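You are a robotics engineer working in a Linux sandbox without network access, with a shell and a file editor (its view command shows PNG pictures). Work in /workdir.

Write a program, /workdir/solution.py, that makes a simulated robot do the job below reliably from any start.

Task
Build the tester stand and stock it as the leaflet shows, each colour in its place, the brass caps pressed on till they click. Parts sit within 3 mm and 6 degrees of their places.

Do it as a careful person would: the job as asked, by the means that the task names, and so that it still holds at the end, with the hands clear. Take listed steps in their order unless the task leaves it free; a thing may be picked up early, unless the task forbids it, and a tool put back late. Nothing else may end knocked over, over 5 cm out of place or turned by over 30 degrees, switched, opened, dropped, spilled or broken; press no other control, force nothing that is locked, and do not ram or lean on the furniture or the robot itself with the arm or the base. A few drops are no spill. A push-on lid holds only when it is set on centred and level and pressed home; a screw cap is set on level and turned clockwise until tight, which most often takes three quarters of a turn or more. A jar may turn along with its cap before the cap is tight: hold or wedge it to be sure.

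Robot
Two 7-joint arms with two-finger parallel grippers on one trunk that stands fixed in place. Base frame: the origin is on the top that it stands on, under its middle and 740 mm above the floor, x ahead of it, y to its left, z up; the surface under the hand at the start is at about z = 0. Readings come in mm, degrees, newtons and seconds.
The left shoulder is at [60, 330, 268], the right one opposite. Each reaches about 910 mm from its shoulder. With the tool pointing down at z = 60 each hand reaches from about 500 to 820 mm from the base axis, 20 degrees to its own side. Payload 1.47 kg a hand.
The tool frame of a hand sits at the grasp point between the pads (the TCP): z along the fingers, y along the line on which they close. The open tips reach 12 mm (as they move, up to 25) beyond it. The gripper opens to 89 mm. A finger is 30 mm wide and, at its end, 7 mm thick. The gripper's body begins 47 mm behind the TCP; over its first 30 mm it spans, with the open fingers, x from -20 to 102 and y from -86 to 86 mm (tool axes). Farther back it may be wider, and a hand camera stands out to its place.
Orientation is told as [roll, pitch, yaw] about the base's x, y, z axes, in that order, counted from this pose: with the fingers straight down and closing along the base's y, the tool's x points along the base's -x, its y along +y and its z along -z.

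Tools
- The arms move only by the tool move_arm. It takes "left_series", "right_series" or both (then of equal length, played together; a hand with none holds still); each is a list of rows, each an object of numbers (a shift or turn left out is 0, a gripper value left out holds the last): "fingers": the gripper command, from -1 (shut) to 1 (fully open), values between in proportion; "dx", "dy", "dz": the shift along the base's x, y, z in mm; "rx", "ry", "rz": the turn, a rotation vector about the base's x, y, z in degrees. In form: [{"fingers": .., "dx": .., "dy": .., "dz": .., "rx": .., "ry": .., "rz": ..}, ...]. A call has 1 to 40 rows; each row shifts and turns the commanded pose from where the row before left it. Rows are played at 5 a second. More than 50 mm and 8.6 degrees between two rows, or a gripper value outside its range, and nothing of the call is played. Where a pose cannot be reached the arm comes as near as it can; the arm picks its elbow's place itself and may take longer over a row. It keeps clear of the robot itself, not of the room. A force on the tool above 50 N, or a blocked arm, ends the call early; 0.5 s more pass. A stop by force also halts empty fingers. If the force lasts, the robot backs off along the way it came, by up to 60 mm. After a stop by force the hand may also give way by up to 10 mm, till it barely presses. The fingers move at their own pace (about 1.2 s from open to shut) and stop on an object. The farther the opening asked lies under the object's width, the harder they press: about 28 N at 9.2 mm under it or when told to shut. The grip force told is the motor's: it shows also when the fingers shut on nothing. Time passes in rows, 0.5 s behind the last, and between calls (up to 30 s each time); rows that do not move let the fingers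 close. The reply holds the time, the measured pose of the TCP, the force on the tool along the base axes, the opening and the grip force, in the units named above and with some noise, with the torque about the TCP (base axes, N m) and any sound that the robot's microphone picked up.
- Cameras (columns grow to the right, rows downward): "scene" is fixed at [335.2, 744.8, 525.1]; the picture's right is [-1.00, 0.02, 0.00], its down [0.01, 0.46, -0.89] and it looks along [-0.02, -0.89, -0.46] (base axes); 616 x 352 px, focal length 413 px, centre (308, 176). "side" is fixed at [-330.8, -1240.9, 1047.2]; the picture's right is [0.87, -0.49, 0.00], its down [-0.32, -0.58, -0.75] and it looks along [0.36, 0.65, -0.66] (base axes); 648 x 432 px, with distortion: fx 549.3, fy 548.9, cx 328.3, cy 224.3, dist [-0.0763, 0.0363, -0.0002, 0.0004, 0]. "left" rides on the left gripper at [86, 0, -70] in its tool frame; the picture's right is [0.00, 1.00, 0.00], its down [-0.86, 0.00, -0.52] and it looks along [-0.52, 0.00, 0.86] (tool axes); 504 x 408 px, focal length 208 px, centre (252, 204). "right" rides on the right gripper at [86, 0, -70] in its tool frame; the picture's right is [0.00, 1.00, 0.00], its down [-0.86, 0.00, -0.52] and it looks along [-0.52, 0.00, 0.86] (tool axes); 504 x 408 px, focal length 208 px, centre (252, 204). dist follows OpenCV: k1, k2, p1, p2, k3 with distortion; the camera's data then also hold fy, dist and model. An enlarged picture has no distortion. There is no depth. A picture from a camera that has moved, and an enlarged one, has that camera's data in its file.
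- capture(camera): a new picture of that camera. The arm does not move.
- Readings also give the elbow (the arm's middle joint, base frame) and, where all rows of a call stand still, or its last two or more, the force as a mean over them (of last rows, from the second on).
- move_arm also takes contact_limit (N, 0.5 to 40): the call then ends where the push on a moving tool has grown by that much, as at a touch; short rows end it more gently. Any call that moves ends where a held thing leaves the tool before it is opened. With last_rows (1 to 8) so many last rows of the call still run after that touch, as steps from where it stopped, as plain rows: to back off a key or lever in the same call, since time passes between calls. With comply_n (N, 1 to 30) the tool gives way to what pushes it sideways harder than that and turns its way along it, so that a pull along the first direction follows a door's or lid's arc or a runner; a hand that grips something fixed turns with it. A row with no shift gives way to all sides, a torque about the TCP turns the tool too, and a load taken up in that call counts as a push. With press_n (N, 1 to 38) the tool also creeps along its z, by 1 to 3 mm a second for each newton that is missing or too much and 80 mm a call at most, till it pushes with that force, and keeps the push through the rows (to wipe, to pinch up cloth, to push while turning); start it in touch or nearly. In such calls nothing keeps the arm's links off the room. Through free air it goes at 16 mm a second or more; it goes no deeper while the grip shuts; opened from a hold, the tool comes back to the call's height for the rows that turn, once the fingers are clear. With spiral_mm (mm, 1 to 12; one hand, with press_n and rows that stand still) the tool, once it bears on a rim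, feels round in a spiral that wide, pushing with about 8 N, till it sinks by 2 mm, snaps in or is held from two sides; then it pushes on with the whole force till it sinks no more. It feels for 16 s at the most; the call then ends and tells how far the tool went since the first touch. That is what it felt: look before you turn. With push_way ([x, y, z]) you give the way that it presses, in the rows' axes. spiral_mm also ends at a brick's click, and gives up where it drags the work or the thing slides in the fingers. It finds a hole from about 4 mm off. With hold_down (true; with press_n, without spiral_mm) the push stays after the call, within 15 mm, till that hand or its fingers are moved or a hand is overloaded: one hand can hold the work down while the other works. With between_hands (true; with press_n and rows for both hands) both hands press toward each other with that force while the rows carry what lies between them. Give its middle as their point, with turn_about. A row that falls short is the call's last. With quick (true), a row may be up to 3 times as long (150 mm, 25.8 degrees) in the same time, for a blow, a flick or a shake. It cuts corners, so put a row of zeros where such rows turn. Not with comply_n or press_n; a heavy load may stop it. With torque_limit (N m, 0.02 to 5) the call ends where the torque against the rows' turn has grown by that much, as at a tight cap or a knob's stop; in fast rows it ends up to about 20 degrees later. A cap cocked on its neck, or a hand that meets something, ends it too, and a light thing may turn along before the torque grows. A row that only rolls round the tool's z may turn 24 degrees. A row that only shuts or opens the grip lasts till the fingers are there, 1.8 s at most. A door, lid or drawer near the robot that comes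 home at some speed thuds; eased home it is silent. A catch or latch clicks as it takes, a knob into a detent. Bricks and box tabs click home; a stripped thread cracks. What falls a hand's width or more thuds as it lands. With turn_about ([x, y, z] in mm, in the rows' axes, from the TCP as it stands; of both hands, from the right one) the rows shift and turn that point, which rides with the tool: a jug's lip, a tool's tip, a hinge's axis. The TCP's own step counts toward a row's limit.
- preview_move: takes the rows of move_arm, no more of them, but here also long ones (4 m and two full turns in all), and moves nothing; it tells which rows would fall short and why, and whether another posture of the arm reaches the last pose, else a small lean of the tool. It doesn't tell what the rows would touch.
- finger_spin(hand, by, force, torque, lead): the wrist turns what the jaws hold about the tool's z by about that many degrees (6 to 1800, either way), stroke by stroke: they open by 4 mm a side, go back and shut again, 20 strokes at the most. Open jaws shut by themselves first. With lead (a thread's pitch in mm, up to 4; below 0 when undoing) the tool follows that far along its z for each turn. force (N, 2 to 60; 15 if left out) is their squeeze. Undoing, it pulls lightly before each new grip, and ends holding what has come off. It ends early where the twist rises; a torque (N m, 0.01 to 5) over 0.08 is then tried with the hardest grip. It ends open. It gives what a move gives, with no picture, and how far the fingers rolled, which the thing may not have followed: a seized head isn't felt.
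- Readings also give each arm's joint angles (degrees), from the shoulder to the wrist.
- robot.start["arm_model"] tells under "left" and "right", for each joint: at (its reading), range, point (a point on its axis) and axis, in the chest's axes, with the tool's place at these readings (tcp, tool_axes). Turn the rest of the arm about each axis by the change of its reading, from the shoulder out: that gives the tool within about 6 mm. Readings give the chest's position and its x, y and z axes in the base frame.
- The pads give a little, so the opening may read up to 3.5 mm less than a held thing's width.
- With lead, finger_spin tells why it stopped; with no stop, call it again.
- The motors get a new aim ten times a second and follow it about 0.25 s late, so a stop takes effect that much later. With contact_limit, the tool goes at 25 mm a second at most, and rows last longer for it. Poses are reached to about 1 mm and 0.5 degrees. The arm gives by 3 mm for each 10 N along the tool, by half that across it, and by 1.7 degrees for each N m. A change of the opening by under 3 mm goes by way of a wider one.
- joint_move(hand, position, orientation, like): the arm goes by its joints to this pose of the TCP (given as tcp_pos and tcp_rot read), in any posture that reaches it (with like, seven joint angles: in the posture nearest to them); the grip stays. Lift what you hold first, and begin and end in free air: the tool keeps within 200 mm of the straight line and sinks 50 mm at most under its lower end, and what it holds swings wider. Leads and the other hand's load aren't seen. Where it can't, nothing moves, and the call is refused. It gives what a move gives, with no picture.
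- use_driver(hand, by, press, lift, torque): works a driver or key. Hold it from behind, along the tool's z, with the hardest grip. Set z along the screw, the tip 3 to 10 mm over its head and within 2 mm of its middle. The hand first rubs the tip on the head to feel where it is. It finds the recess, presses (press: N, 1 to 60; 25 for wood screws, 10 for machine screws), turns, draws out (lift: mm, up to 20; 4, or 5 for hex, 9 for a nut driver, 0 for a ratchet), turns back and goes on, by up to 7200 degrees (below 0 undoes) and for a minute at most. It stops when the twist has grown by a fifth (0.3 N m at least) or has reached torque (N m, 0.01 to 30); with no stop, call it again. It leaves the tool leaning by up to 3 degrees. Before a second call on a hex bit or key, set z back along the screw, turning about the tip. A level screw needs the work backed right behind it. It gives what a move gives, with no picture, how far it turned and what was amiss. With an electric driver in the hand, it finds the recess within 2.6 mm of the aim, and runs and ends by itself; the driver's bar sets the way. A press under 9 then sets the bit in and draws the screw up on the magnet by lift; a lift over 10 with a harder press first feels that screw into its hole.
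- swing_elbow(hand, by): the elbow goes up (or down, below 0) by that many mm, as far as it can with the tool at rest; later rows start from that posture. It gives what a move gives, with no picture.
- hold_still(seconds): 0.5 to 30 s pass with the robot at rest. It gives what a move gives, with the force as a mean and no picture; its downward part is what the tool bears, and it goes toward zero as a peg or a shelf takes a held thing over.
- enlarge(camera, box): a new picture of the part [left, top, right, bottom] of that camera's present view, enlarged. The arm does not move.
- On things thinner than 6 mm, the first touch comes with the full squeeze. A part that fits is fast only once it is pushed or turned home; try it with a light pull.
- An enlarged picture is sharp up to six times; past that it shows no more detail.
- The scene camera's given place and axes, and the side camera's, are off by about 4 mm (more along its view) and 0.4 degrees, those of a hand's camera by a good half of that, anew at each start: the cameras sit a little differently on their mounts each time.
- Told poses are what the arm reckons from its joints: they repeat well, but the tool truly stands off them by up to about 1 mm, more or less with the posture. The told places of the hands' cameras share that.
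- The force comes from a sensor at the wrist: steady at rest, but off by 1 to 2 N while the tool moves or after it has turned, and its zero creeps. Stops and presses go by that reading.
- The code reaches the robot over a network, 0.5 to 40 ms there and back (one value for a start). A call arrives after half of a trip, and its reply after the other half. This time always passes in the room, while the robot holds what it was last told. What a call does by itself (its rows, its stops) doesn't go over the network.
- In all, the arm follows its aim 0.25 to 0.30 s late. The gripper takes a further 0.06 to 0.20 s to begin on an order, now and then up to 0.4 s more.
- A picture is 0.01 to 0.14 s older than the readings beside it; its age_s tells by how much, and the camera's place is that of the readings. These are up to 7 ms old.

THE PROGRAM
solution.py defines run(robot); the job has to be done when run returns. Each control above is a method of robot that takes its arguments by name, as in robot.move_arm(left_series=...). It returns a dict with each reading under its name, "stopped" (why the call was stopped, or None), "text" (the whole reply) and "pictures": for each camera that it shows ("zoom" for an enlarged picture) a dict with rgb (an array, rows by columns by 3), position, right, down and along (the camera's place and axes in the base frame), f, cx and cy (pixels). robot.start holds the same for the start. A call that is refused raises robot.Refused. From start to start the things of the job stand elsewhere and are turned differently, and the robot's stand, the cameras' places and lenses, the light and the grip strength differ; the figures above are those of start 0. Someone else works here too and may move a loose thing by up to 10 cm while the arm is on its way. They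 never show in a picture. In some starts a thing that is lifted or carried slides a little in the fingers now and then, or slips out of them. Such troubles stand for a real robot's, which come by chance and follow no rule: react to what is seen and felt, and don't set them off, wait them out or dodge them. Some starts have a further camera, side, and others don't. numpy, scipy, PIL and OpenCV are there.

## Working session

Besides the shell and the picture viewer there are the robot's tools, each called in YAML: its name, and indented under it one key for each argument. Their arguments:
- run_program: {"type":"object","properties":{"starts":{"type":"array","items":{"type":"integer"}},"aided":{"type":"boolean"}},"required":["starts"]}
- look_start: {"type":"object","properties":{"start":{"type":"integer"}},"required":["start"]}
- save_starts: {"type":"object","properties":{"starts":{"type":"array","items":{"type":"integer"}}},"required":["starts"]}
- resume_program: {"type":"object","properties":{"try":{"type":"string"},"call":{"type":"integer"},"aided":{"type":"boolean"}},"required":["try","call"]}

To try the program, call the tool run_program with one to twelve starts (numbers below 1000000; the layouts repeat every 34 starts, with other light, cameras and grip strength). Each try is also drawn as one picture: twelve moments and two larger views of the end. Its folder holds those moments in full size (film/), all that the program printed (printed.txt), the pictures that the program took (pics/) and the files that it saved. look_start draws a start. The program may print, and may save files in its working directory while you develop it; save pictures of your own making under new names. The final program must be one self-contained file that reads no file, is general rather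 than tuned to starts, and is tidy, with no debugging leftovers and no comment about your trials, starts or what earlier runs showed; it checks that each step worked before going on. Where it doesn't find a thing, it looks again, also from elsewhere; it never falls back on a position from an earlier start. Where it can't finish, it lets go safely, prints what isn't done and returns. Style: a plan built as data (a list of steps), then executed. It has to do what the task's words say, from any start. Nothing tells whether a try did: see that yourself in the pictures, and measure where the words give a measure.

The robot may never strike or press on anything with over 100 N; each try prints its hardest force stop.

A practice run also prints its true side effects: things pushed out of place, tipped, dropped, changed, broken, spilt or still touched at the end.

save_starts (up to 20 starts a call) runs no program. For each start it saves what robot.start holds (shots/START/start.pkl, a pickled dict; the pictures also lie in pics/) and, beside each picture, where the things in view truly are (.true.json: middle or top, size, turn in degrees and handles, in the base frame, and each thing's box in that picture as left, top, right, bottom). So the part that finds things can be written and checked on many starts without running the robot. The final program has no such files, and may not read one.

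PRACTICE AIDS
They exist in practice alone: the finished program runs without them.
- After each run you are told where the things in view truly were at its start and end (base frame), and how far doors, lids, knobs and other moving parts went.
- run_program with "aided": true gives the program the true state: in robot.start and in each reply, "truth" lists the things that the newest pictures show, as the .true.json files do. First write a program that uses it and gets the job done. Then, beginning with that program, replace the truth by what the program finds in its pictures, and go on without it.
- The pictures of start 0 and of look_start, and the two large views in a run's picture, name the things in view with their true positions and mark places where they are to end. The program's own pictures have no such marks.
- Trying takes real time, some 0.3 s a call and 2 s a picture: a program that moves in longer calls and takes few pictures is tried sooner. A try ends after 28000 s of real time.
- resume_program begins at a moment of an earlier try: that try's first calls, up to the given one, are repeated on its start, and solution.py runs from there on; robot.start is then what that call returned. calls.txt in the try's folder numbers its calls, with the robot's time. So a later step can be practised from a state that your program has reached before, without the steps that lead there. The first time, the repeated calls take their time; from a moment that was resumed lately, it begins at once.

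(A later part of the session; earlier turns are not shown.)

```bash
cd /workdir && ls && cat build.sh && wc -l src/* dev/*.py && cat src/a_geom.py src/b_arm.py
```

```text
__pycache__
build.sh
dev
m.png
m_scene.png
mont.py
pics
runs
shots
solution.py
src
start0
#!/bin/bash
# concatenates the sources; with an argument, that file replaces the main part
cd /workdir
if [ -n "$1" ]; then cat src/[a-y]_*.py "$1" > solution.py; else cat src/[a-z]_*.py > solution.py; fi
cat src/[a-z]_*.py > dev/lib.py
python3 -m py_compile solution.py
   173 src/a_geom.py
   166 src/b_arm.py
   205 src/c_parts.py
   323 src/d_vision.py
   190 src/e_motion.py
    79 dev/ex.py
    52 dev/kin0.py
  1057 dev/lib.py
    13 dev/mock.py
    37 dev/model_main.py
    34 dev/open0.py
    25 dev/pole.py
    27 dev/survey_main.py
    16 dev/t1.py
    39 dev/vis.py
  2436 total
"""Builds the tester stand and stocks it as its leaflet shows.

The hand cameras find every part by fitting a model of it to their pictures. A planner
picks hand, grasp and posture, each part is measured in the fingers before it goes in,
and each step is checked by sight before the next one begins. Units: mm, degrees, N.
"""
import itertools
from collections import namedtuple

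import cv2
import numpy as np
from scipy import ndimage
from scipy.sparse.csgraph import dijkstra
from scipy.spatial.transform import Rotation

# ---------------------------------------------------------------- poses

UP = np.array([0.0, 0.0, 1.0])


def pose(place=(0, 0, 0), axes=None):
    T = np.eye(4)
    T[:3, 3] = place
    if axes is not None:
        T[:3, :3] = axes
    return T


def shift(x=0.0, y=0.0, z=0.0):
    return pose((x, y, z))


def turn(x=0.0, y=0.0, z=0.0):
    """The turn given by a rotation vector in degrees."""
    return pose(axes=Rotation.from_rotvec([x, y, z], degrees=True).as_matrix())


def inverse(T):
    return pose(-T[:3, :3].T @ T[:3, 3], T[:3, :3].T)


def apply(T, points):
    """Points carried by a pose, or by each of a stack of poses."""
    moved = np.asarray(points, float) @ np.swapaxes(T[..., :3, :3], -1, -2)
    return moved + (T[:3, 3] if T.ndim == 2 else T[..., None, :3, 3])


def rotvec(axes):
    return Rotation.from_matrix(axes[:3, :3]).as_rotvec(degrees=True)


def gap(A, B):
    """Distance and angle between two poses."""
    return (np.linalg.norm(A[:3, 3] - B[:3, 3]),
            np.linalg.norm(rotvec(A[:3, :3] @ B[:3, :3].T)))


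def unit(v):
    return v / (np.linalg.norm(v, axis=-1, keepdims=True) + 1e-12)


def angle(a, b):
    return np.degrees(np.arccos(np.clip(unit(a) @ unit(b), -1, 1)))


def heading(v):
    return np.degrees(np.arctan2(v[1], v[0]))


def twisted(T, twists):
    """T moved by each twist (shift, then rotation vector) along its own axes."""
    twists = np.atleast_2d(twists)
    moves = np.tile(np.eye(4), (len(twists), 1, 1))
    moves[:, :3, :3] = Rotation.from_rotvec(twists[:, 3:], degrees=True).as_matrix()
    moves[:, :3, 3] = twists[:, :3]
    return T @ moves


def lattice(*axes):
    return np.array(list(itertools.product(*axes)), float)


def span(half, step):
    n = int(round(half / step))
    return np.arange(-n, n + 1) * step


# ---------------------------------------------------------------- solids

Solid = namedtuple("Solid", "pose half round")


def block(size, middle=(0, 0, 0)):
    return Solid(shift(*middle), np.array(size) / 2.0, False)


def rod(diameter, low, high):
    half = np.array([diameter, diameter, high - low]) / 2.0
    return Solid(shift(z=(low + high) / 2.0), half, True)


def placed(T, solids):
    return [s._replace(pose=T @ s.pose) for s in solids]


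def solid_distance(solid, points):
    local = np.abs((points - solid.pose[:3, 3]) @ solid.pose[:3, :3])
    if solid.round:
        out = np.stack([np.hypot(local[..., 0], local[..., 1]), local[..., 2]], -1) - solid.half[1:]
    else:
        out = local - solid.half
    return np.linalg.norm(np.maximum(out, 0), axis=-1) + np.minimum(out.max(-1), 0)


def room(balls, solids, far=60.0):
    """Least distance between each set of balls (..., n, 4) and the solids, up to `far`."""
    flat = balls.reshape(-1, 4)
    best = np.full(len(flat), far)
    reach = flat[:, 3] + far
    for solid in solids:
        extent = np.abs(solid.pose[:3, :3]) @ solid.half
        near = np.flatnonzero(np.abs(flat[:, 2] - solid.pose[2, 3]) < extent[2] + reach)
        for k in (1, 0):
            near = near[np.abs(flat[near, k] - solid.pose[k, 3]) < extent[k] + reach[near]]
        if len(near):
            found = solid_distance(solid, flat[near, :3]) - flat[near, 3]
            best[near] = np.minimum(best[near], found)
    return best.reshape(balls.shape[:-1]).min(-1)


def ball_room(a, b):
    """Least distance between two sets of balls, for each of a stack."""
    squares = ((a[..., :3] ** 2).sum(-1)[..., :, None] + (b[..., :3] ** 2).sum(-1)[..., None, :]
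               - 2 * a[..., :3] @ np.swapaxes(b[..., :3], -1, -2))
    apart = np.sqrt(np.maximum(squares, 0)) - a[..., :, None, 3] - b[..., None, :, 3]
    return apart.min((-1, -2))


def carried(T, balls):
    centres = apply(T, balls[:, :3])
    return np.concatenate([centres, np.broadcast_to(balls[:, 3:], centres.shape[:-1] + (1,))], -1)


def balls_of(solids, step=16.0):
    """Balls that stand in for the solids in a test for collisions."""
    out = []
    for s in solids:
        radius = min(s.half.min(), 15.0 if s.round else 5.0)
        inner = s.half - radius
        axes = [np.linspace(-h, h, int(np.ceil(2 * h / step)) + 1) for h in inner]
        centres = lattice(*axes)
        if s.round:
            centres[:, :2] = unit(centres[:, :2]) * inner[0]
        out.append(np.c_[apply(s.pose, centres), np.full(len(centres), radius)])
    return np.vstack(out)


def entry(eye, ways, solid, slack=0.0):
    """Where each ray from the eye enters the solid, in lengths of its way; inf if it misses."""
    start = (eye - solid.pose[:3, 3]) @ solid.pose[:3, :3]
    way = ways @ solid.pose[:3, :3] + 1e-9
    half = solid.half - slack
    a, b = (-half - start) / way, (half - start) / way
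    enter, leave = np.minimum(a, b), np.maximum(a, b)
    if solid.round:
        square = way[..., 0] ** 2 + way[..., 1] ** 2
        middle = -(way[..., :2] @ start[:2]) / square
        root = np.sqrt(np.maximum(middle ** 2 - (start[:2] @ start[:2] - half[0] ** 2) / square, 0))
        enter[..., 0], leave[..., 0] = middle - root, middle + root
    enter = np.maximum(np.maximum(enter[..., 0], enter[..., 1]), np.maximum(enter[..., 2], 0))
    return np.where(enter < np.minimum(np.minimum(leave[..., 0], leave[..., 1]), leave[..., 2]), enter, np.inf)


# ---------------------------------------------------------------- the robot's body

HANDS = ("left", "right")
SIDE = {"left": 1.0, "right": -1.0}
SHOULDER = {hand: np.array([60.0, 330.0 * SIDE[hand], 267.9]) for hand in HANDS}
SENSE = {"left": np.array([-1.0, 1, -1, 1, -1, 1, -1]), "right": np.ones(7)}
LIMITS = np.array([[-175, 175], [-116, 118], [-175, 175], [-3, 181],
                   [-175, 175], [-95, 178], [-175, 175]], float)
UPPER_ARM, FOREARM, WRIST = np.array([[52.5, 0, 293], [-77.5, 0, 342.5], [-76, 0, 246.8]])
FLANGE = np.diag([-1.0, -1.0, 1.0])
DOWN = pose(axes=np.diag([-1.0, 1.0, -1.0]))
CAMERA_TILT = 31.1
MOUNT = shift(85.6, 0, -70.4) @ turn(y=-CAMERA_TILT) @ turn(z=90)
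OPEN = 88.8
PARKED = np.array([-30.0, -10, 0, 65, 0, 80, 0])

# The camera mast, the feet of the arms, the table top and the wall behind it.
MAST = [rod(92, 0, 88), block((180, 52, 16), (-17, 0, 92)), block((130, 100, 150), (-135, 0, 780)),
        *placed(shift(-3, 0, 95) @ turn(y=-15), [rod(38, 0, 640)])]
FEET = [solid for hand in HANDS for solid in placed(
    shift(*SHOULDER[hand][:2]), [rod(130, 0, 12), block((50, 60, 50), (-65, 0, 35))])]
TABLE = block((4000, 4000, 200), (0, 0, -100))
WALL = block((200, 4000, 4000), (870, 0, 0))

# Balls (x, y, z, radius) that fill the links of the right arm; the left is its mirror image.
LINK_BALLS = [np.array(link, float) for link in (
    [(0, 0, -235, 52), (0, 0, -175, 48), (0, 0, -115, 48), (0, 0, -55, 48), (0, 0, 0, 48)],
    [(0, 65, 0, 48), (0, 68, 55, 48), (0, 65, 110, 50), (0, 0, 110, 50), (0, 0, 175, 48)],
    [(-40, 0, -70, 46), (0, 10, 0, 46)],
    [(0, -50, 0, 46), (-40, -55, 45, 44), (-77, -30, 80, 46), (-77, 0, 110, 44), (-77, 0, 170, 44)],
    [(0, 0, -130, 42), (0, -30, -80, 38), (0, -60, -35, 35), (0, -55, 0, 40)],
    [(0, 0, 0, 44), (-40, 0, 0, 44), (-76, 0, -15, 42), (-76, 0, 45, 40), (-76, 0, 85, 38)])]
PALM_BALLS = np.array(
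    [(x, y, -57, 11) for x in (-11, 5, 21) for y in (-40, -20, 0, 20, 40)]
    + [(x, y, z, r) for x, z, r in ((5, -78, 28), (3, -104, 32), (0, -132, 36)) for y in (-25, 0, 25)]
    + [(-46, y, z, 11) for y in (-9, 9) for z in (-91, -109)]
    + [(50, 0, -113, 8), (68, 0, -102, 8), (92, -8, -83, 20), (92, 8, -83, 20)], float)


def tip_reach(width):
    """How far the finger tips reach beyond the TCP at this opening."""
    return np.sqrt(54.73 ** 2 - (width / 2 - 9.4) ** 2) - 30.04


def knuckle(width):
    """y and z of the outermost point of a finger's linkage."""
    return 46 + 0.37 * width, -41 - 0.3 * width


def finger_balls(width):
    tip, (y, z) = tip_reach(width), knuckle(width)
    inner = width / 2
    one = [(x, inner + 3, tip - back, 3) for x in (-12.5, -4, 4, 12.5) for back in (3, 12, 24, 37)]
    one += [(x, inner + 8, tip - back, 5) for x in (-4, 4) for back in (15, 25, 35)]
    one += [(x, inner + 10, tip - 46, 8) for x in (-7, 7)]
    one += [(0, (inner + 14 + y) / 2, (tip - 46 + z) / 2, 9), (0, y, z, 9)]
    one = np.array(one, float)
    return np.vstack([one, one * [1, -1, 1, 1]])


def hand_balls(width):
    return np.vstack([finger_balls(width), PALM_BALLS])


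def hand_solids(width):
    """The parts of a hand that hide things from its own camera, with a little to spare."""
    tip, (y, z) = tip_reach(width), knuckle(width)
    out = [block((64, 104, 105), (1, 0, -98))]
    for s in (-1, 1):
        start, end = np.array([0, s * (width / 2 + 11), tip - 46]), np.array([0, s * y, z])
        slope = np.degrees(np.arctan2(end[2] - start[2], end[1] - start[1]))
        link = block((18, np.linalg.norm(end - start) + 18, 24))
        out += [block((33.5, 8, 44), (0, s * (width / 2 + 3), tip - 20.6)),
                block((19, 9, 36), (0, s * (width / 2 + 10), tip - 26)),
                block((31, 20, 36), (0, s * (width / 2 + 10), tip - 55)),
                link._replace(pose=pose((start + end) / 2) @ turn(x=slope))]
    return out


def _about(axis, radians):
    c, s = np.cos(radians), np.sin(radians)
    i, j = (0, 1) if axis == 2 else (2, 0)
    R = np.zeros(np.shape(radians) + (3, 3))
    R[..., axis, axis] = 1
    R[..., i, i], R[..., i, j], R[..., j, i], R[..., j, j] = c, -s, s, c
    return R


def link_poses(hand, joints):
    """Poses of the six links and of the tool, for one posture or a stack of them."""
    radians = np.radians(np.asarray(joints, float) * SENSE[hand])
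    steps = {2: UPPER_ARM, 5: WRIST, 3: FOREARM}
    axes, place, out = np.eye(3), SHOULDER[hand], []
    for k in range(7):
        axes = axes @ _about(1 if k % 2 else 2, radians[..., k])
        if k - 1 in (3, 5):
            place = place + out[-1][..., :3, :3] @ steps[k - 1]
        elif k == 2:
            place = place + axes @ steps[k]
        T = np.zeros(radians.shape[:-1] + (4, 4))
        T[..., :3, :3], T[..., :3, 3], T[..., 3, 3] = axes @ FLANGE if k == 6 else axes, place, 1
        out.append(T)
    return out


def link_balls(hand, links):
    return [carried(T, balls * [1, -SIDE[hand], 1, 1]) for T, balls in zip(links, LINK_BALLS)]


def postures(hand, tool, step=4.0):
    """The postures that put the tool at this pose, one set for each value of the last joint."""
    last = np.radians(span(172, step))
    sixth = tool[:3, :3] @ FLANGE @ _about(2, -last)
    line = tool[:3, 3] - sixth @ WRIST - SHOULDER[hand]
    upper, fore = np.linalg.norm(UPPER_ARM), np.linalg.norm(FOREARM)
    bend = ((line ** 2).sum(1) - upper ** 2 - fore ** 2) / (2 * upper * fore)
    fourth = (np.arccos(np.clip(bend, -1, 1)) + np.arctan2(UPPER_ARM[0], UPPER_ARM[2])
              - np.arctan2(FOREARM[0], FOREARM[2]))
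    folded = UPPER_ARM + _about(1, fourth) @ FOREARM
    slant = np.arctan2(folded[:, 0], folded[:, 2])
    along = unit(line)
    share = (along * sixth[:, :, 1]).sum(1)
    first = unit(sixth[:, :, 1] - share[:, None] * along)
    cosine = -share / (np.tan(fourth - slant) * np.sqrt(1 - share ** 2 + 1e-12))
    valid = (np.abs(bend) < 1) & (np.abs(cosine) < 1)
    sine = np.sqrt(np.clip(1 - cosine ** 2, 0, 1))
    out = []
    for swivel in (1, -1):
        across = cosine[:, None] * first + swivel * sine[:, None] * np.cross(along, first)
        third = np.stack([across, np.cross(along, across), along], -1) @ _about(1, -slant)
        rest = np.swapaxes(third @ _about(1, fourth), 1, 2) @ sixth
        for s in (1, -1):
            out.append(np.stack([
                np.arctan2(s * third[:, 1, 2], s * third[:, 0, 2]),
                s * np.arccos(np.clip(third[:, 2, 2], -1, 1)),
                np.arctan2(s * third[:, 2, 1], -s * third[:, 2, 0]), fourth,
                np.arctan2(-rest[:, 0, 1], rest[:, 1, 1]),
                np.arctan2(-rest[:, 2, 0], rest[:, 2, 2]), last], 1)[valid])
    joints = np.degrees(np.vstack(out)) * SENSE[hand]
    return joints[joint_slack(joints) > 1.5]


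def joint_slack(joints):
    return np.minimum(joints - LIMITS[:, 0], LIMITS[:, 1] - joints).min(-1)


def self_room(links, tool_balls):
    """Room between the far end of an arm and its own column and upper arm."""
    column = np.concatenate(links[:2], -2)
    return np.minimum(ball_room(np.concatenate([links[4], links[5], tool_balls], -2), column),
                      ball_room(tool_balls, np.concatenate([links[2], links[3]], -2)))


def strain(hand, joints):
    """How awkward postures are: elbow low or aside, joints near their ends, arm stretched."""
    links = link_poses(hand, joints)
    elbow, wrist = (links[k][..., :3, 3] - SHOULDER[hand] for k in (2, 4))
    aside = np.abs((elbow * unit(np.cross(wrist, UP))).sum(-1))
    ends = np.minimum(joints - LIMITS[:, 0], LIMITS[:, 1] - joints)
    return (aside / 120 + np.maximum(60 - elbow[..., 2], 0) / 40
            + (np.maximum(14 - ends, 0) ** 2).sum(-1) / 50
            + (np.abs(joints[..., [0, 2, 4]]) ** 2).sum(-1) / 150 ** 2
            + np.maximum(np.linalg.norm(wrist, axis=-1) - 600, 0) ** 2 / 500
            + np.maximum(20 - np.abs(joints[..., 5]), 0) / 10 + 1.5 * (joints[..., 5] < 0))
```

```bash
cd /workdir && cat src/c_parts.py
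```

```text
# ---------------------------------------------------------------- the parts
# A part's frame has z up from the middle of its foot and x along its length. An edge sample
# is a point, a direction and the normals of the two faces that meet there; a paint sample
# is a point and a normal, filed under a tint ("own" stands for the colour of the thing).


def segment(a, b, first, second, step):
    a, b = np.array(a, float), np.array(b, float)
    count = max(1, round(np.linalg.norm(b - a) / step))
    return [(a + (b - a) * (k + 0.5) / count, unit(b - a), first, second) for k in range(count)]


def prism(outline, thickness, step):
    """The edges of an outline (x, z; anticlockwise from the front) drawn out along y."""
    corners = np.array([(x, 0, z) for x, z in outline], float)
    ahead = np.roll(corners, -1, 0)
    normals, half = unit(np.cross(ahead - corners, [0, -1, 0])), np.array([0, thickness / 2, 0])
    out = []
    for k, (a, b) in enumerate(zip(corners, ahead)):
        out += segment(a - half, a + half, normals[k - 1], normals[k], step)
        for face in (half, -half):
            out += segment(a + face, b + face, normals[k], unit(face), step)
    return out


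def slab(length, thickness, low, high, step):
    x = length / 2
    return prism([(-x, low), (x, low), (x, high), (-x, high)], thickness, step)


def mirrored(half):
    return half + [(-x, z) for x, z in half[::-1]]


def slot(x, y, z, length, width, step, normal=UP):
    corners = [(x + i * length / 2, y + j * width / 2, z) for i, j in ((1, 1), (-1, 1), (-1, -1), (1, -1))]
    return [e for k in range(4) for e in segment(corners[k - 1], corners[k], normal, normal, step)]


def spokes(count):
    angles = np.arange(count) * 2 * np.pi / count
    return np.c_[np.cos(angles), np.sin(angles), np.zeros(count)]


def ring(radius, z, step, x=0.0, y=0.0, faces=(90, 90)):
    """A level circle; `faces` tells how far the normals that meet there point upward."""
    return [((x, y, z) + radius * out, np.cross(UP, out),
             *(np.cos(rise) * out + np.sin(rise) * UP for rise in np.radians(faces)))
            for out in spokes(round(2 * np.pi * radius / step))]


def flank(profile, step):
    """Samples (radius, z, normal's radial and upward part) along a turned profile."""
    return [(p[0], p[2], way[2], -way[0]) for (r0, z0), (r1, z1) in profile
            for p, way, _, _ in segment((r0, 0, z0), (r1, 0, z1), UP, UP, step)]


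def patch(xs, ys, zs, normal):
    return [(point, normal) for point in lattice(xs, ys, zs)]


def band(radius, heights, count=8):
    return [(radius * out + z * UP, out) for out in spokes(count) for z in heights]


def both_faces(xs, thickness, zs):
    return [p for s in (1, -1) for p in patch(xs, [s * thickness / 2], zs, (0, s, 0))]


# The jaws close along x (across = 90) or y (across = 0) on `width`; the finger tips go
# `depth` beyond the point (x, 0, z) of the part.
Grip = namedtuple("Grip", "across width x z depth cost")


class Kind:
    """The shape, the look and the handling of one kind of thing."""

    def __init__(self, name, solids, edges, paint, flanks=(), turns=(0, 180), lying=(), grips=()):
        self.name, self.solids, self.turns, self.grips = name, solids, turns, grips
        self.edges, self.flanks = np.array(edges, float), np.array(flanks, float).reshape(-1, 4)
        self.paint = {tint: np.array(samples, float) for tint, samples in paint.items()}
        self.round = bool(len(flanks))
        self.corners = np.vstack([apply(s.pose, s.half * (
            np.vstack([spokes(12) + UP, spokes(12) - UP]) if s.round else lattice(*[(-1, 1)] * 3)))
            for s in solids])
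        self.middle = (self.corners.min(0) + self.corners.max(0)) / 2
        self.radius = np.linalg.norm(self.corners - self.middle, axis=1).max()
        self.rests = [np.eye(4)] + [turn(*way) for way in lying]
        self.balls = balls_of(solids) if grips else None

    def outline(self, eyes, skip=1):
        """Edge points and directions for each eye (in the part's frame), and which face it."""
        points, ways, *normals = np.swapaxes(self.edges[::skip], 0, 1)
        facing = np.maximum(*(eyes @ n.T - (n * points).sum(1) for n in normals)) > 0
        points, ways = (np.broadcast_to(a, (len(eyes),) + a.shape) for a in (points, ways))
        radius, z, outward, upward = self.flanks[::skip].T
        cosine = ((radius - upward * (eyes[:, 2:] - z) / outward)
                  / (np.hypot(eyes[:, :1], eyes[:, 1:2]) + 1e-6))
        for side in (1, -1) if self.round else ():
            around = np.arctan2(eyes[:, 1:2], eyes[:, :1]) + side * np.arccos(np.clip(cosine, -1, 1))
            c, s = np.cos(around), np.sin(around)
            points = np.hstack([points, np.stack([radius * c, radius * s, z + 0 * c], -1)])
            ways = np.hstack([ways, np.stack([-upward * c, -upward * s, outward + 0 * c], -1)])
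            facing = np.hstack([facing, np.abs(cosine) < 0.9])
        return points, ways, facing


COLUMNS = (-93, -31, 31, 93)
COLOURS = ("purple", "pink", "green", "yellow")
ON_SIDE, ON_END, UPSIDE_DOWN = (90, 0, 0), (0, 90, 0), (180, 0, 0)

BASE = Kind(
    "base", [block((300, 172, 26), (0, 0, 13))],
    slot(0, 0, 26, 300, 172, 6)
    + [e for x in COLUMNS for e in ring(20.65, 26, 4, x, -32) + slot(x, -72, 26, 43.2, 5.3, 4)]
    + [e for s in (1, -1) for e in slot(132 * s, 26, 26, 13, 51, 4) + slot(110 * s, 70, 26, 17, 17, 4)],
    {"wood": patch((-140, -62, 0, 62, 140), (-60, 10, 78), [26], UP)}, turns=(0,))
CHEEK = Kind(
    "cheek", [block((50, 12, 60), (0, 0, 30)), block((22, 12, 20), (0, 0, 70))],
    prism(mirrored([(25, 1.5), (25, 60), (11, 60), (11, 78.5)]), 12, 2.5),
    {"wood": both_faces((-18, 0, 18), 12, (20, 50)) + patch((-18, 18), [0], [60], UP)},
    lying=[ON_SIDE, ON_END], grips=[Grip(0, 12, 0, 56, 14, 0), Grip(90, 50, 0, 48, 14, 0.3)])
SHELF = Kind(
    "shelf", [block((290, 50, 20), (0, 0, 10))],
    slot(0, 0, 20, 290, 50, 5) + slab(290, 50, 0, 20, 14)
    + [e for x in COLUMNS for e in ring(15.6, 20, 3.5, x)]
    + [e for s in (1, -1) for e in slot(132 * s, 0, 20, 13, 23, 3)],
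    {"wood": patch((-118, -62, 0, 62, 118), (-18, 0, 18), [20], UP)},
    grips=[Grip(0, 50, x, 11, 8, abs(x) / 50) for x in (0, -62, 62)])
BOTTLE = Kind(
    "serum bottle", [rod(30, 0, 57), rod(20, 57, 79), rod(9.4, 79, 96)],
    ring(15, 2, 3, faces=(-90, 0)) + ring(15, 17, 3, faces=(0, 0)) + ring(15, 50, 3, faces=(0, 0))
    + ring(10, 78, 2.5, faces=(0, 90)) + ring(4.2, 93.5, 2.5, faces=(10, 60)),
    {"own": band(15, (20, 47)), "dark": band(10, (66, 75), 5) + patch((-6, 6), (-6, 6), [79], UP)
     + patch([0], [0], (90, 94), UP)},
    flank([((15, 3), (15, 54)), ((10, 64), (10, 78)), ((4.7, 80), (4.7, 92))], 3),
    turns=range(0, 360, 30), lying=[ON_SIDE], grips=[Grip(0, 30, 0, 47, 11, 0)])
JAR = Kind(
    "cream jar", [rod(40, 0, 40)],
    ring(20, 2, 3.5, faces=(-90, 0)) + ring(20, 15, 3, faces=(0, 0)) + ring(19.8, 39.2, 2.5, faces=(0, 90)),
    {"own": band(20, [32]) + patch((-12, 0, 12), (-12, 0, 12), [40], UP)},
    flank([((20, 3), (20, 38))], 3),
    turns=range(0, 360, 30), lying=[ON_SIDE, UPSIDE_DOWN], grips=[Grip(0, 40, 0, 30, 9, 0)])
PLATE = Kind(
    "name plate", [block((42, 4, 34), (0, 0, 17))], slab(42, 4, 1.2, 34, 2),
    {"own": both_faces((-17, 0, 17), 4, (14, 31)) + patch((-15, -5, 5, 15), [0], [34], UP)},
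    lying=[ON_SIDE], grips=[Grip(0, 4, 0, 26, 8, 0), Grip(90, 42, 0, 25, 9, 0.3)])
POST = Kind(
    "forked post",
    [block((16, 16, 170), (0, 0, 85))] + [block((16, 5.4, 52), (0, y, 196)) for y in (-5.3, 5.3)],
    [(turn(z=90)[:3, :3] @ np.array(e).T).T for e in prism(
        mirrored([(8, 1.5), (8, 221), (2.6, 221), (2.6, 170)]), 16, 3)],
    {"brown": band(8, (40, 90, 140, 165), 4)},
    lying=[ON_SIDE, ON_END],
    grips=[Grip(across, 16, 0, z, 14, 0) for across in (0, 90) for z in (185, 130)])
SIGN = Kind(
    "header sign", [block((256, 4, 38), (0, 0, 33)), block((202, 4, 14), (0, 0, 7))],
    prism(mirrored([(101, 1.2), (101, 15.2), (128, 15.2), (128, 52)]), 4, 3),
    {"green": both_faces((-115, -90, -70, 70, 90, 115), 4, (25, 45)) + patch(span(100, 40), [0], [52], UP)},
    lying=[ON_SIDE], grips=[Grip(0, 4, 0, 37, 14, 0)])
CAP = Kind(
    "brass cap", [block((23.2, 23.2, 13), (0, 0, 6.5))],
    slab(23.2, 23.2, 0, 10, 2.5) + slot(0, 0, 13, 21.6, 21.6, 2.5),
    {"brass": patch((-7, 0, 7), (-7, 0, 7), [13], UP) + band(11.6, [6], 4)},
    turns=range(0, 360, 90), lying=[ON_SIDE, UPSIDE_DOWN], grips=[Grip(0, 23.2, 0, 8, 6, 0)])

# Where the rack holds its parts, and the size of each holder.
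RACK_PLACES = ([(CHEEK, shift(x, 33, 9), (60, 21, 8)) for x in (-105, -20)]
               + [(PLATE, shift(x, 91, 9) @ turn(z=90), (52, 13, 8)) for x in (-120, -65, -10, 45)]
               + [(POST, shift(115, y, 9) @ turn(z=90), (26, 26, 24)) for y in (88, 33)]
               + [(SIGN, shift(0, -22, 9), (212, 13, 10))])
RACK = Kind(
    "rack", [block((300, 240, 9), (0, 0, 4.5))]
    + [s for _, T, size in RACK_PLACES for s in placed(T, [block(size, (0, 0, size[2] / 2))])],
    slot(0, 0, 9, 300, 240, 6), {"wood": patch(span(130, 65), (-100, -60, 0, 65), [9], UP)}, turns=(0,))
BOARD = Kind("board", [block((250, 230, 9), (0, 0, 4.5))], slot(0, 0, 9, 250, 230, 6),
             {"wood": patch(span(110, 55), span(100, 50), [9], UP)})

# The leaflet leans back; its plan view shows the colours of the four columns as discs.
PAGE = turn(x=55)
PAGE_RULES = [((-210, 0), (210, 0)), ((-210, 0), (-210, 297)), ((210, 0), (210, 297))]
DISCS = apply(PAGE, [(x, 29, 4) for x in (88, 113, 138, 163)])
LEAFLET = Kind(
    "leaflet", placed(PAGE, [block((424, 300, 8), (0, 148, 0))]) + [block((424, 110, 130), (0, 150, 65))],
    [np.array(e) @ PAGE[:3, :3].T for e in slot(127, 41, 4, 121, 64, 5) + [
        e for a, b in PAGE_RULES for e in segment((*a, 4), (*b, 4), UP, UP, 10)]],
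    {"wood": np.array(patch((73, 100, 125, 150, 178), (18, 41, 60), [4], UP)) @ PAGE[:3, :3].T}, turns=(0,))


class Thing:
    """One thing on the table. `pose` is None while its place is not known."""

    def __init__(self, kind, colour=None):
        self.kind, self.colour, self.pose = kind, colour, None

    def __str__(self):
        return f"{self.colour} {self.kind.name}" if self.colour else self.kind.name

    def solids(self):
        return placed(self.pose, self.kind.solids)

    def middle(self):
        return apply(self.pose, self.kind.middle)
```

```bash
cd /workdir && cat src/d_vision.py
```

```text
# ---------------------------------------------------------------- seeing

# For each tint: its hue, how far that may be off, and the saturation from which it counts.
TINTS = {"purple": (265, 25, 0.2), "pink": (342, 17, 0.22), "green": (143, 30, 0.2),
         "yellow": (46, 9, 0.55), "brass": (44, 10, 0.62), "wood": (33, 13, 0.3), "brown": (20, 17, 0.3)}
OPPONENT = np.array([[0.33, 0.34, 0.33], [0.8, -0.8, 0], [0.35, 0.35, -0.7]], np.float32)
DEPTH_CELL = 3


def ramp(values, low, high):
    return np.clip((values - low) / (high - low), 0, 1)


def colour_cast(pictures):
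    """The colour that grey things have in these pictures."""
    pixels = np.vstack([p[::4, ::4].reshape(-1, 3) for p in pictures]).astype(np.float32) + 1
    pixels = pixels[(pixels.min(1) > 0.72 * pixels.max(1)) & (pixels.min(1) > 45) & (pixels.max(1) < 245)]
    return np.median(pixels / pixels.mean(1, keepdims=True), 0) if len(pixels) > 100 else np.ones(3, np.float32)


class View:
    """A picture from an arm's camera, with the parts of the robot that are in its way."""

    def __init__(self, picture, arm, blinds):
        axes = np.array([picture[name] for name in ("right", "down", "along")], float).T
        self.told = pose(picture["position"], Rotation.from_matrix(axes).as_matrix())
        self.arm, self.tool, self.blinds = arm, arm.tool, blinds
        self.f, self.centre = picture["f"], np.array([picture["cx"], picture["cy"]]) - 0.5
        self.rgb = np.asarray(picture["rgb"])
        self.size = np.array(self.rgb.shape[1::-1])
        self.maps = {}

    def camera(self):
        return self.told @ self.arm.mount

    def pixels(self, points):
        """Where points given in the camera's frame appear."""
        return self.centre + self.f * points[..., :2] / np.maximum(points[..., 2:], 1.0)

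    def rays(self, pixels):
        return np.concatenate([(pixels - self.centre) / self.f, np.ones(pixels.shape[:-1] + (1,))], -1)

    def smooth(self):
        if "smooth" not in self.maps:
            self.maps["smooth"] = cv2.GaussianBlur(self.rgb.astype(np.float32), (0, 0), 0.7) @ OPPONENT.T
        return self.maps["smooth"]

    def grain(self, blur):
        """For each pixel, the doubled direction of the edges near it; near 1 long on a clear edge."""
        if blur not in self.maps:
            image = cv2.GaussianBlur(self.smooth(), (0, 0), 0.45 * blur)
            dx, dy = (cv2.Sobel(image, -1, *order) * (np.hypot(0.9, 0.45 * blur) / 3.2)
                      for order in ((1, 0), (0, 1)))
            xx, yy, xy = ((a * b).sum(-1) for a, b in ((dx, dx), (dy, dy), (dx, dy)))
            power = xx + yy + (0.16 * image[..., 0] + 4) ** 2
            self.maps[blur] = cv2.GaussianBlur(np.dstack([(xx - yy) / power, 2 * xy / power]), (0, 0), 0.5 * blur)
        return self.maps[blur]

    def tint(self, name):
        """How well each pixel matches a tint, from 0 to 1."""
        if "hsv" not in self.maps:
            balanced = cv2.GaussianBlur(self.rgb.astype(np.float32), (0, 0), 0.8) / self.arm.cast
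            self.maps["hsv"] = cv2.split(cv2.cvtColor(balanced.astype(np.float32), cv2.COLOR_RGB2HSV))
        if name not in self.maps:
            hue, saturation, value = self.maps["hsv"]
            light = value / np.percentile(value[::8, ::8], 70)
            if name == "dark":
                self.maps[name] = ramp(light, 0.6, 0.35)
            else:
                middle, width, least = TINTS[name]
                off = np.abs((hue - middle + 180) % 360 - 180)
                self.maps[name] = (ramp(off, 1.4 * width, 0.7 * width) * ramp(value, 14, 28)
                                   * ramp(saturation, least - 0.1, least + 0.08)
                                   * (ramp(light, 0.9, 0.7) if name == "brown" else 1))
        return self.maps[name]

    def depths(self, solids):
        """How far the camera sees in each cell of its picture before one of the solids."""
        cells = np.ceil(self.size / DEPTH_CELL).astype(int)
        rays = self.rays(np.dstack(np.meshgrid(*map(np.arange, cells))) * DEPTH_CELL + 1.0)
        depth = np.full(cells[::-1], 1e4, np.float32)
        for solid in placed(inverse(self.camera()), solids):
            corners = apply(solid.pose, solid.half * lattice(*[(-1, 1)] * 3))
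            if corners[:, 2].max() > 10:
                spots = self.pixels(corners) / DEPTH_CELL
                (u0, v0), (u1, v1) = np.clip([spots.min(0) - 1, spots.max(0) + 2], 0, cells).astype(int)
                if u1 > u0 and v1 > v0:
                    depth[v0:v1, u0:u1] = np.minimum(depth[v0:v1, u0:u1], entry(np.zeros(3), rays[v0:v1, u0:u1], solid))
        return depth


class Sight:
    """A view of one thing among the solids that may hide it."""

    def __init__(self, view, solids=()):
        if "blinds" not in view.maps:
            view.maps["blinds"] = cv2.erode(view.depths(view.blinds), np.ones((3, 3), np.uint8))
        self.view, self.depth = view, np.minimum(view.maps["blinds"], view.depths(solids))

    def scale(self, T):
        """The size of a pixel at this pose."""
        return np.linalg.norm(T[:3, 3] - self.view.told[:3, 3]) / self.view.f

    def spots(self, points):
        """The pixels of points in the camera's frame, and which of them are in plain view."""
        pixels = self.view.pixels(points)
        inside = np.clip(pixels, 2, self.view.size - 3)
        u, v = np.moveaxis((inside + 0.5).astype(int), -1, 0)
        seen = ((pixels[..., 0] == inside[..., 0]) & (pixels[..., 1] == inside[..., 1]) & (points[..., 2] > 20)
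                & (points[..., 2] < self.depth[v // DEPTH_CELL, u // DEPTH_CELL] + 3))
        return (v, u), seen

    def edge_votes(self, kind, poses, coarse):
        """For each pose, the summed likeness of its outline to the picture, and the count."""
        local = inverse(self.view.camera()) @ poses
        eyes = -np.einsum("nji,nj->ni", local[:, :3, :3], local[:, :3, 3])
        skip = max(1, len(kind.edges) // (70 if len(poses) > 1500 else 160))
        points, ways, facing = kind.outline(eyes, skip)
        points, ways = apply(local, points), ways @ np.swapaxes(local[:, :3, :3], 1, 2)
        at, seen = self.spots(points)
        seen &= facing
        du, dv = (ways[..., k] * points[..., 2] - ways[..., 2] * points[..., k] for k in (0, 1))
        distance = np.median(np.linalg.norm(local[:, :3, 3], axis=1))
        grain = self.view.grain(2 ** int(np.clip(np.round(np.log2(coarse * self.view.f / distance)), 0, 4)))[at]
        likeness = (grain[..., 0] * (dv ** 2 - du ** 2) - grain[..., 1] * 2 * du * dv) / (du ** 2 + dv ** 2 + 1e-6)
        return np.array([(likeness * seen).sum(1), seen.sum(1)]) * skip

    def paint_votes(self, samples, tint, poses):
        local = inverse(self.view.camera()) @ poses
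        points, normals = apply(local, samples[:, 0]), samples[:, 1] @ np.swapaxes(local[:, :3, :3], 1, 2)
        at, seen = self.spots(points)
        weight = seen * ramp(-(normals * unit(points)).sum(-1), 0.1, 0.5)
        return np.array([(self.view.tint(tint)[at] * weight).sum(1), weight.sum(1)])

    def matches(self, kind, T, reach):
        """For each visible edge sample: its place, the way across it, and the nearest edges."""
        camera = self.view.camera()
        local = inverse(camera) @ T
        eye = inverse(local)[:3, 3]
        points, ways, facing = (a[0] for a in kind.outline(eye[None]))
        rays = points - eye
        length = np.linalg.norm(rays, axis=1)
        for solid in kind.solids:
            facing = facing & (entry(eye, rays, solid, 0.5) > 1 - 3 / length)
        points, ways = apply(local, points), ways @ local[:3, :3].T
        across = np.cross(unit(points), ways)
        slant = np.linalg.norm(across, axis=1)
        keep = facing & self.spots(points)[1] & (slant > 0.15)
        points, ways, across = points[keep], ways[keep] / slant[keep, None], unit(across[keep])
        if not len(points):
            return None
        pixel = np.median(points[:, 2]) / self.view.f
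        step = max(0.7 * pixel, reach / 30)
        offsets = span(reach + 3 * step, step)
        image = self.view.smooth()
        profile = 0
        for along in span(max(1.5 * pixel, 0.8), max(0.75 * pixel, 0.4)):
            line = (points + along * ways)[:, None] + offsets[:, None] * across[:, None]
            profile = profile + cv2.remap(image, self.view.pixels(line).astype(np.float32), None,
                                          cv2.INTER_LINEAR, borderMode=cv2.BORDER_REPLICATE) / 5
        rise = np.linalg.norm(profile[:, 2:] - profile[:, :-2], axis=-1)
        before, here, after = rise[:, :-2], rise[:, 1:-1], rise[:, 2:]
        contrast = here / (0.045 * profile[:, 2:-2, 0] + 2.5)
        strength = np.where((here > before) & (here >= after), contrast ** 2 / (contrast ** 2 + 1), 0)
        places = offsets[2:-2] + step * np.clip((after - before) / (2 * (2 * here - before - after) + 1e-6), -0.5, 0.5)
        best = np.argsort(-strength / (1 + (places / reach) ** 2), axis=1)[:, :4]
        places, strength = (np.take_along_axis(a, best, 1) for a in (places, strength))
        return Matches(apply(camera, points), across @ camera[:3, :3].T, places, strength, slant[keep], pixel)


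Matches = namedtuple("Matches", "points across places strength slant pixel")
Fit = namedtuple("Fit", "pose edges paint count")


def paint_share(thing, poses, sights):
    """How well the colours at each pose are those of the thing."""
    shares = []
    for tint, samples in thing.kind.paint.items():
        total, count = sum(s.paint_votes(samples, thing.colour if tint == "own" else tint, poses) for s in sights)
        shares.append(total / (count + 1))
    return np.prod(shares, 0) ** (1 / len(shares))


def likeness(thing, poses, sights, coarse):
    out = []
    for part in np.array_split(poses, len(poses) // 4000 + 1):
        total, count = sum(s.edge_votes(thing.kind, part, coarse) for s in sights)
        out.append(total / (count + 0.15 * len(thing.kind.edges)) + 0.4 * paint_share(thing, part, sights))
    return np.concatenate(out)


def moved(poses, frames, twists):
    """Each pose moved by a twist along the axes of its frame."""
    return twisted(frames, twists) @ np.linalg.inv(frames) @ poses


def central(kind, poses, axes=None):
    """Frames at the middle of the part, with the given axes or those of the table."""
    frames = np.tile(pose(axes=axes), (len(poses), 1, 1))
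    frames[:, :3, 3] = apply(poses, kind.middle[None])[:, 0]
    return frames


def distinct(kind, poses, scores, apart, most):
    """The best poses, leaving out those that nearly repeat a better one."""
    order = np.argsort(-scores)[:60 * most]
    reach = np.abs(kind.corners - kind.middle).max(0)
    axes = poses[order, :3, :3]
    first = axes[:, :, 0] * (not kind.round)
    marks = np.hstack([apply(poses[order], kind.middle[None])[:, 0], axes[:, :, 2] * reach[2] * 0.7,
                       first * reach[0] * 0.7 if len(kind.turns) == 1 else first * first[:, :1] * reach[0] * 0.5])
    kept, free = [], np.ones(len(order), bool)
    while free.any() and len(kept) < most:
        k = np.argmax(free)
        kept.append(order[k])
        free &= np.linalg.norm(marks - marks[k], axis=1) > apart
    return poses[kept]


def narrow(thing, poses, sights, coarse, sigma, axes, random, most=24):
    """Anneals a cloud of poses toward those that look most like the thing."""
    kind = thing.kind
    while True:
        best = distinct(kind, poses, likeness(thing, poses, sights, coarse), 1.5 * coarse, most)
        if coarse < 1.3:
            return best
        spread = np.minimum(sigma, np.repeat([0.7 * coarse, np.degrees(0.9 * coarse / kind.radius)], 3))
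        poses = np.repeat(best, 40, 0)
        twists = random.normal(size=(len(poses), 6)) * spread
        twists[::40] = 0
        poses = moved(poses, central(kind, poses, axes), twists)
        coarse, most = coarse / 1.6, max(8, int(most / 1.4))


def levers(frame, found):
    """How far each matched sample moves across its edge with each twist of the frame."""
    across = found.across @ frame[:3, :3]
    return np.hstack([across, np.radians(np.cross(apply(inverse(frame), found.points), across))])


def twist_between(frame, start, end):
    change = inverse(frame) @ end @ inverse(start) @ frame
    return np.r_[change[:3, 3], rotvec(change)]


MOUNT_SIGMA = np.array([2.5, 2.5, 2.5, 0.3, 0.3, 0.3])


def refine(thing, T, sights, expected, frame, sigma, calibrate=None):
    """Pulls the outline onto the edges; the pose is held near `expected` by `sigma` in `frame`.

    With `calibrate`, the error of that arm's camera mount is solved for as well.
    """
    stiffness = np.r_[sigma, MOUNT_SIGMA if calibrate else []] ** -2.0
    found = []
    for blur in (1.6, 1.0, 0.6, 0.4):
        found = [(s, s.matches(thing.kind, T, 3 * blur * max(1, s.scale(T)))) for s in sights]
        found = [(s, f) for s, f in found if f]
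        if not found:
            return Fit(T, 0.0, 0.0, 0)
        slopes = np.vstack([np.hstack([levers(frame, f)] + (
            [-levers(s.view.camera(), f)] if calibrate else [])) for s, f in found])
        places, strength, slant = (np.concatenate([getattr(f, name) for _, f in found])
                                   for name in ("places", "strength", "slant"))
        pixel = np.concatenate([np.full(len(f.points), f.pixel) for _, f in found])
        width = (blur * np.maximum(1, 1.3 * pixel))[:, None]
        trust = 0.25 * slant / np.maximum(0.3, 0.6 * pixel) ** 2
        offset = np.r_[twist_between(frame, expected, T),
                       twist_between(np.eye(4), np.eye(4), calibrate.mount) if calibrate else []]
        step = np.zeros(len(stiffness))
        for _ in range(5):
            pull = strength * np.exp(-0.5 * ((places - (slopes @ step)[:, None]) / width) ** 2)
            weight = pull / (pull.sum(1, keepdims=True) + 0.25) * trust[:, None]
            step = np.linalg.solve((slopes.T * weight.sum(1)) @ slopes + np.diag(stiffness),
                                   slopes.T @ (weight * places).sum(1) - stiffness * offset)
        T = moved(T, frame, step[:6])[0]
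        if calibrate:
            calibrate.mount = twisted(calibrate.mount, step[6:])[0]
    near = strength * np.exp(-0.5 * ((places - (slopes @ step)[:, None]) / (1.3 * width)) ** 2)
    return Fit(T, float(near.max(1) @ slant / (slant.sum() + 5)), float(paint_share(thing, T[None], sights)[0]), len(slant))


def lowest(kind, poses):
    return apply(poses, kind.corners)[..., 2].min(-1)


def guesses(thing, sights, floors, count, random):
    """Poses that lay a level edge of the thing on an edge that is seen beside its colour."""
    kind, spots = thing.kind, []
    for sight in sights:
        view, camera = sight.view, sight.view.camera()
        tint = np.max([view.tint(thing.colour if name == "own" else name) for name in kind.paint
                       if name != "dark"], 0)
        grain = view.grain(1)
        v, u = np.nonzero((cv2.dilate(cv2.blur(tint, (2, 2)), np.ones((5, 5))) > 0.55)
                          & (np.hypot(grain[..., 0], grain[..., 1]) > 0.3))
        normal = np.arctan2(grain[v, u, 1], grain[v, u, 0]) / 2
        pixels = np.c_[u, v]
        rays = [view.rays(p) @ camera[:3, :3].T for p in (pixels, pixels + np.c_[-np.sin(normal), np.cos(normal)])]
        depth = sight.depth[v // DEPTH_CELL, u // DEPTH_CELL]
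        found = np.hstack([np.tile(camera[:3, 3], (len(u), 1)), rays[0], np.cross(*rays), depth[:, None]])
        spots.append(found[(rays[0][:, 2] < -0.2) & (camera[2, 3] + depth * rays[0][:, 2] < max(floors) + 8)])
    spots = np.vstack(spots)
    if not len(spots):
        return np.zeros((0, 4, 4))
    tries = 4 * count
    poses = np.array(kind.rests)[random.integers(len(kind.rests), size=tries) * (random.random(tries) < 0.6)]
    if kind.grips:
        lean = random.normal(size=(tries, 3)) * [1, 1, 0] * min(30, 600 / kind.radius if not kind.round else 30)
        poses = twisted(np.eye(4), np.c_[0 * lean, lean * (random.random((tries, 1)) < 0.3)]) @ poses
    poses[:, 2, 3] = random.choice(floors, tries) - lowest(kind, poses)
    edge = kind.edges[random.integers(len(kind.edges), size=tries)] @ np.swapaxes(poses[:, :3, :3], 1, 2)
    level = np.flatnonzero((np.abs(edge[:, 1, 2]) < 0.25) & (edge[:, 2:, 2].max(1) > -0.1))[:count]
    poses, edge = poses[level], edge[level]
    eye, ray, normal = np.swapaxes(spots[random.integers(len(spots), size=len(poses)), :9].reshape(-1, 3, 3), 0, 1)
    target = eye + ray * ((edge[:, 0, 2] + poses[:, 2, 3] - eye[:, 2]) / ray[:, 2])[:, None]
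    yaw = heading(normal.T) + random.choice((-90, 90), len(poses)) - heading(edge[:, 1].T)
    spin = twisted(np.eye(4), np.outer(yaw, [0, 0, 0, 0, 0, 1]))
    poses = spin @ poses
    poses[:, :2, 3] = (target - (spin[:, :3, :3] @ edge[:, 0, :, None])[..., 0])[:, :2]
    return poses
```

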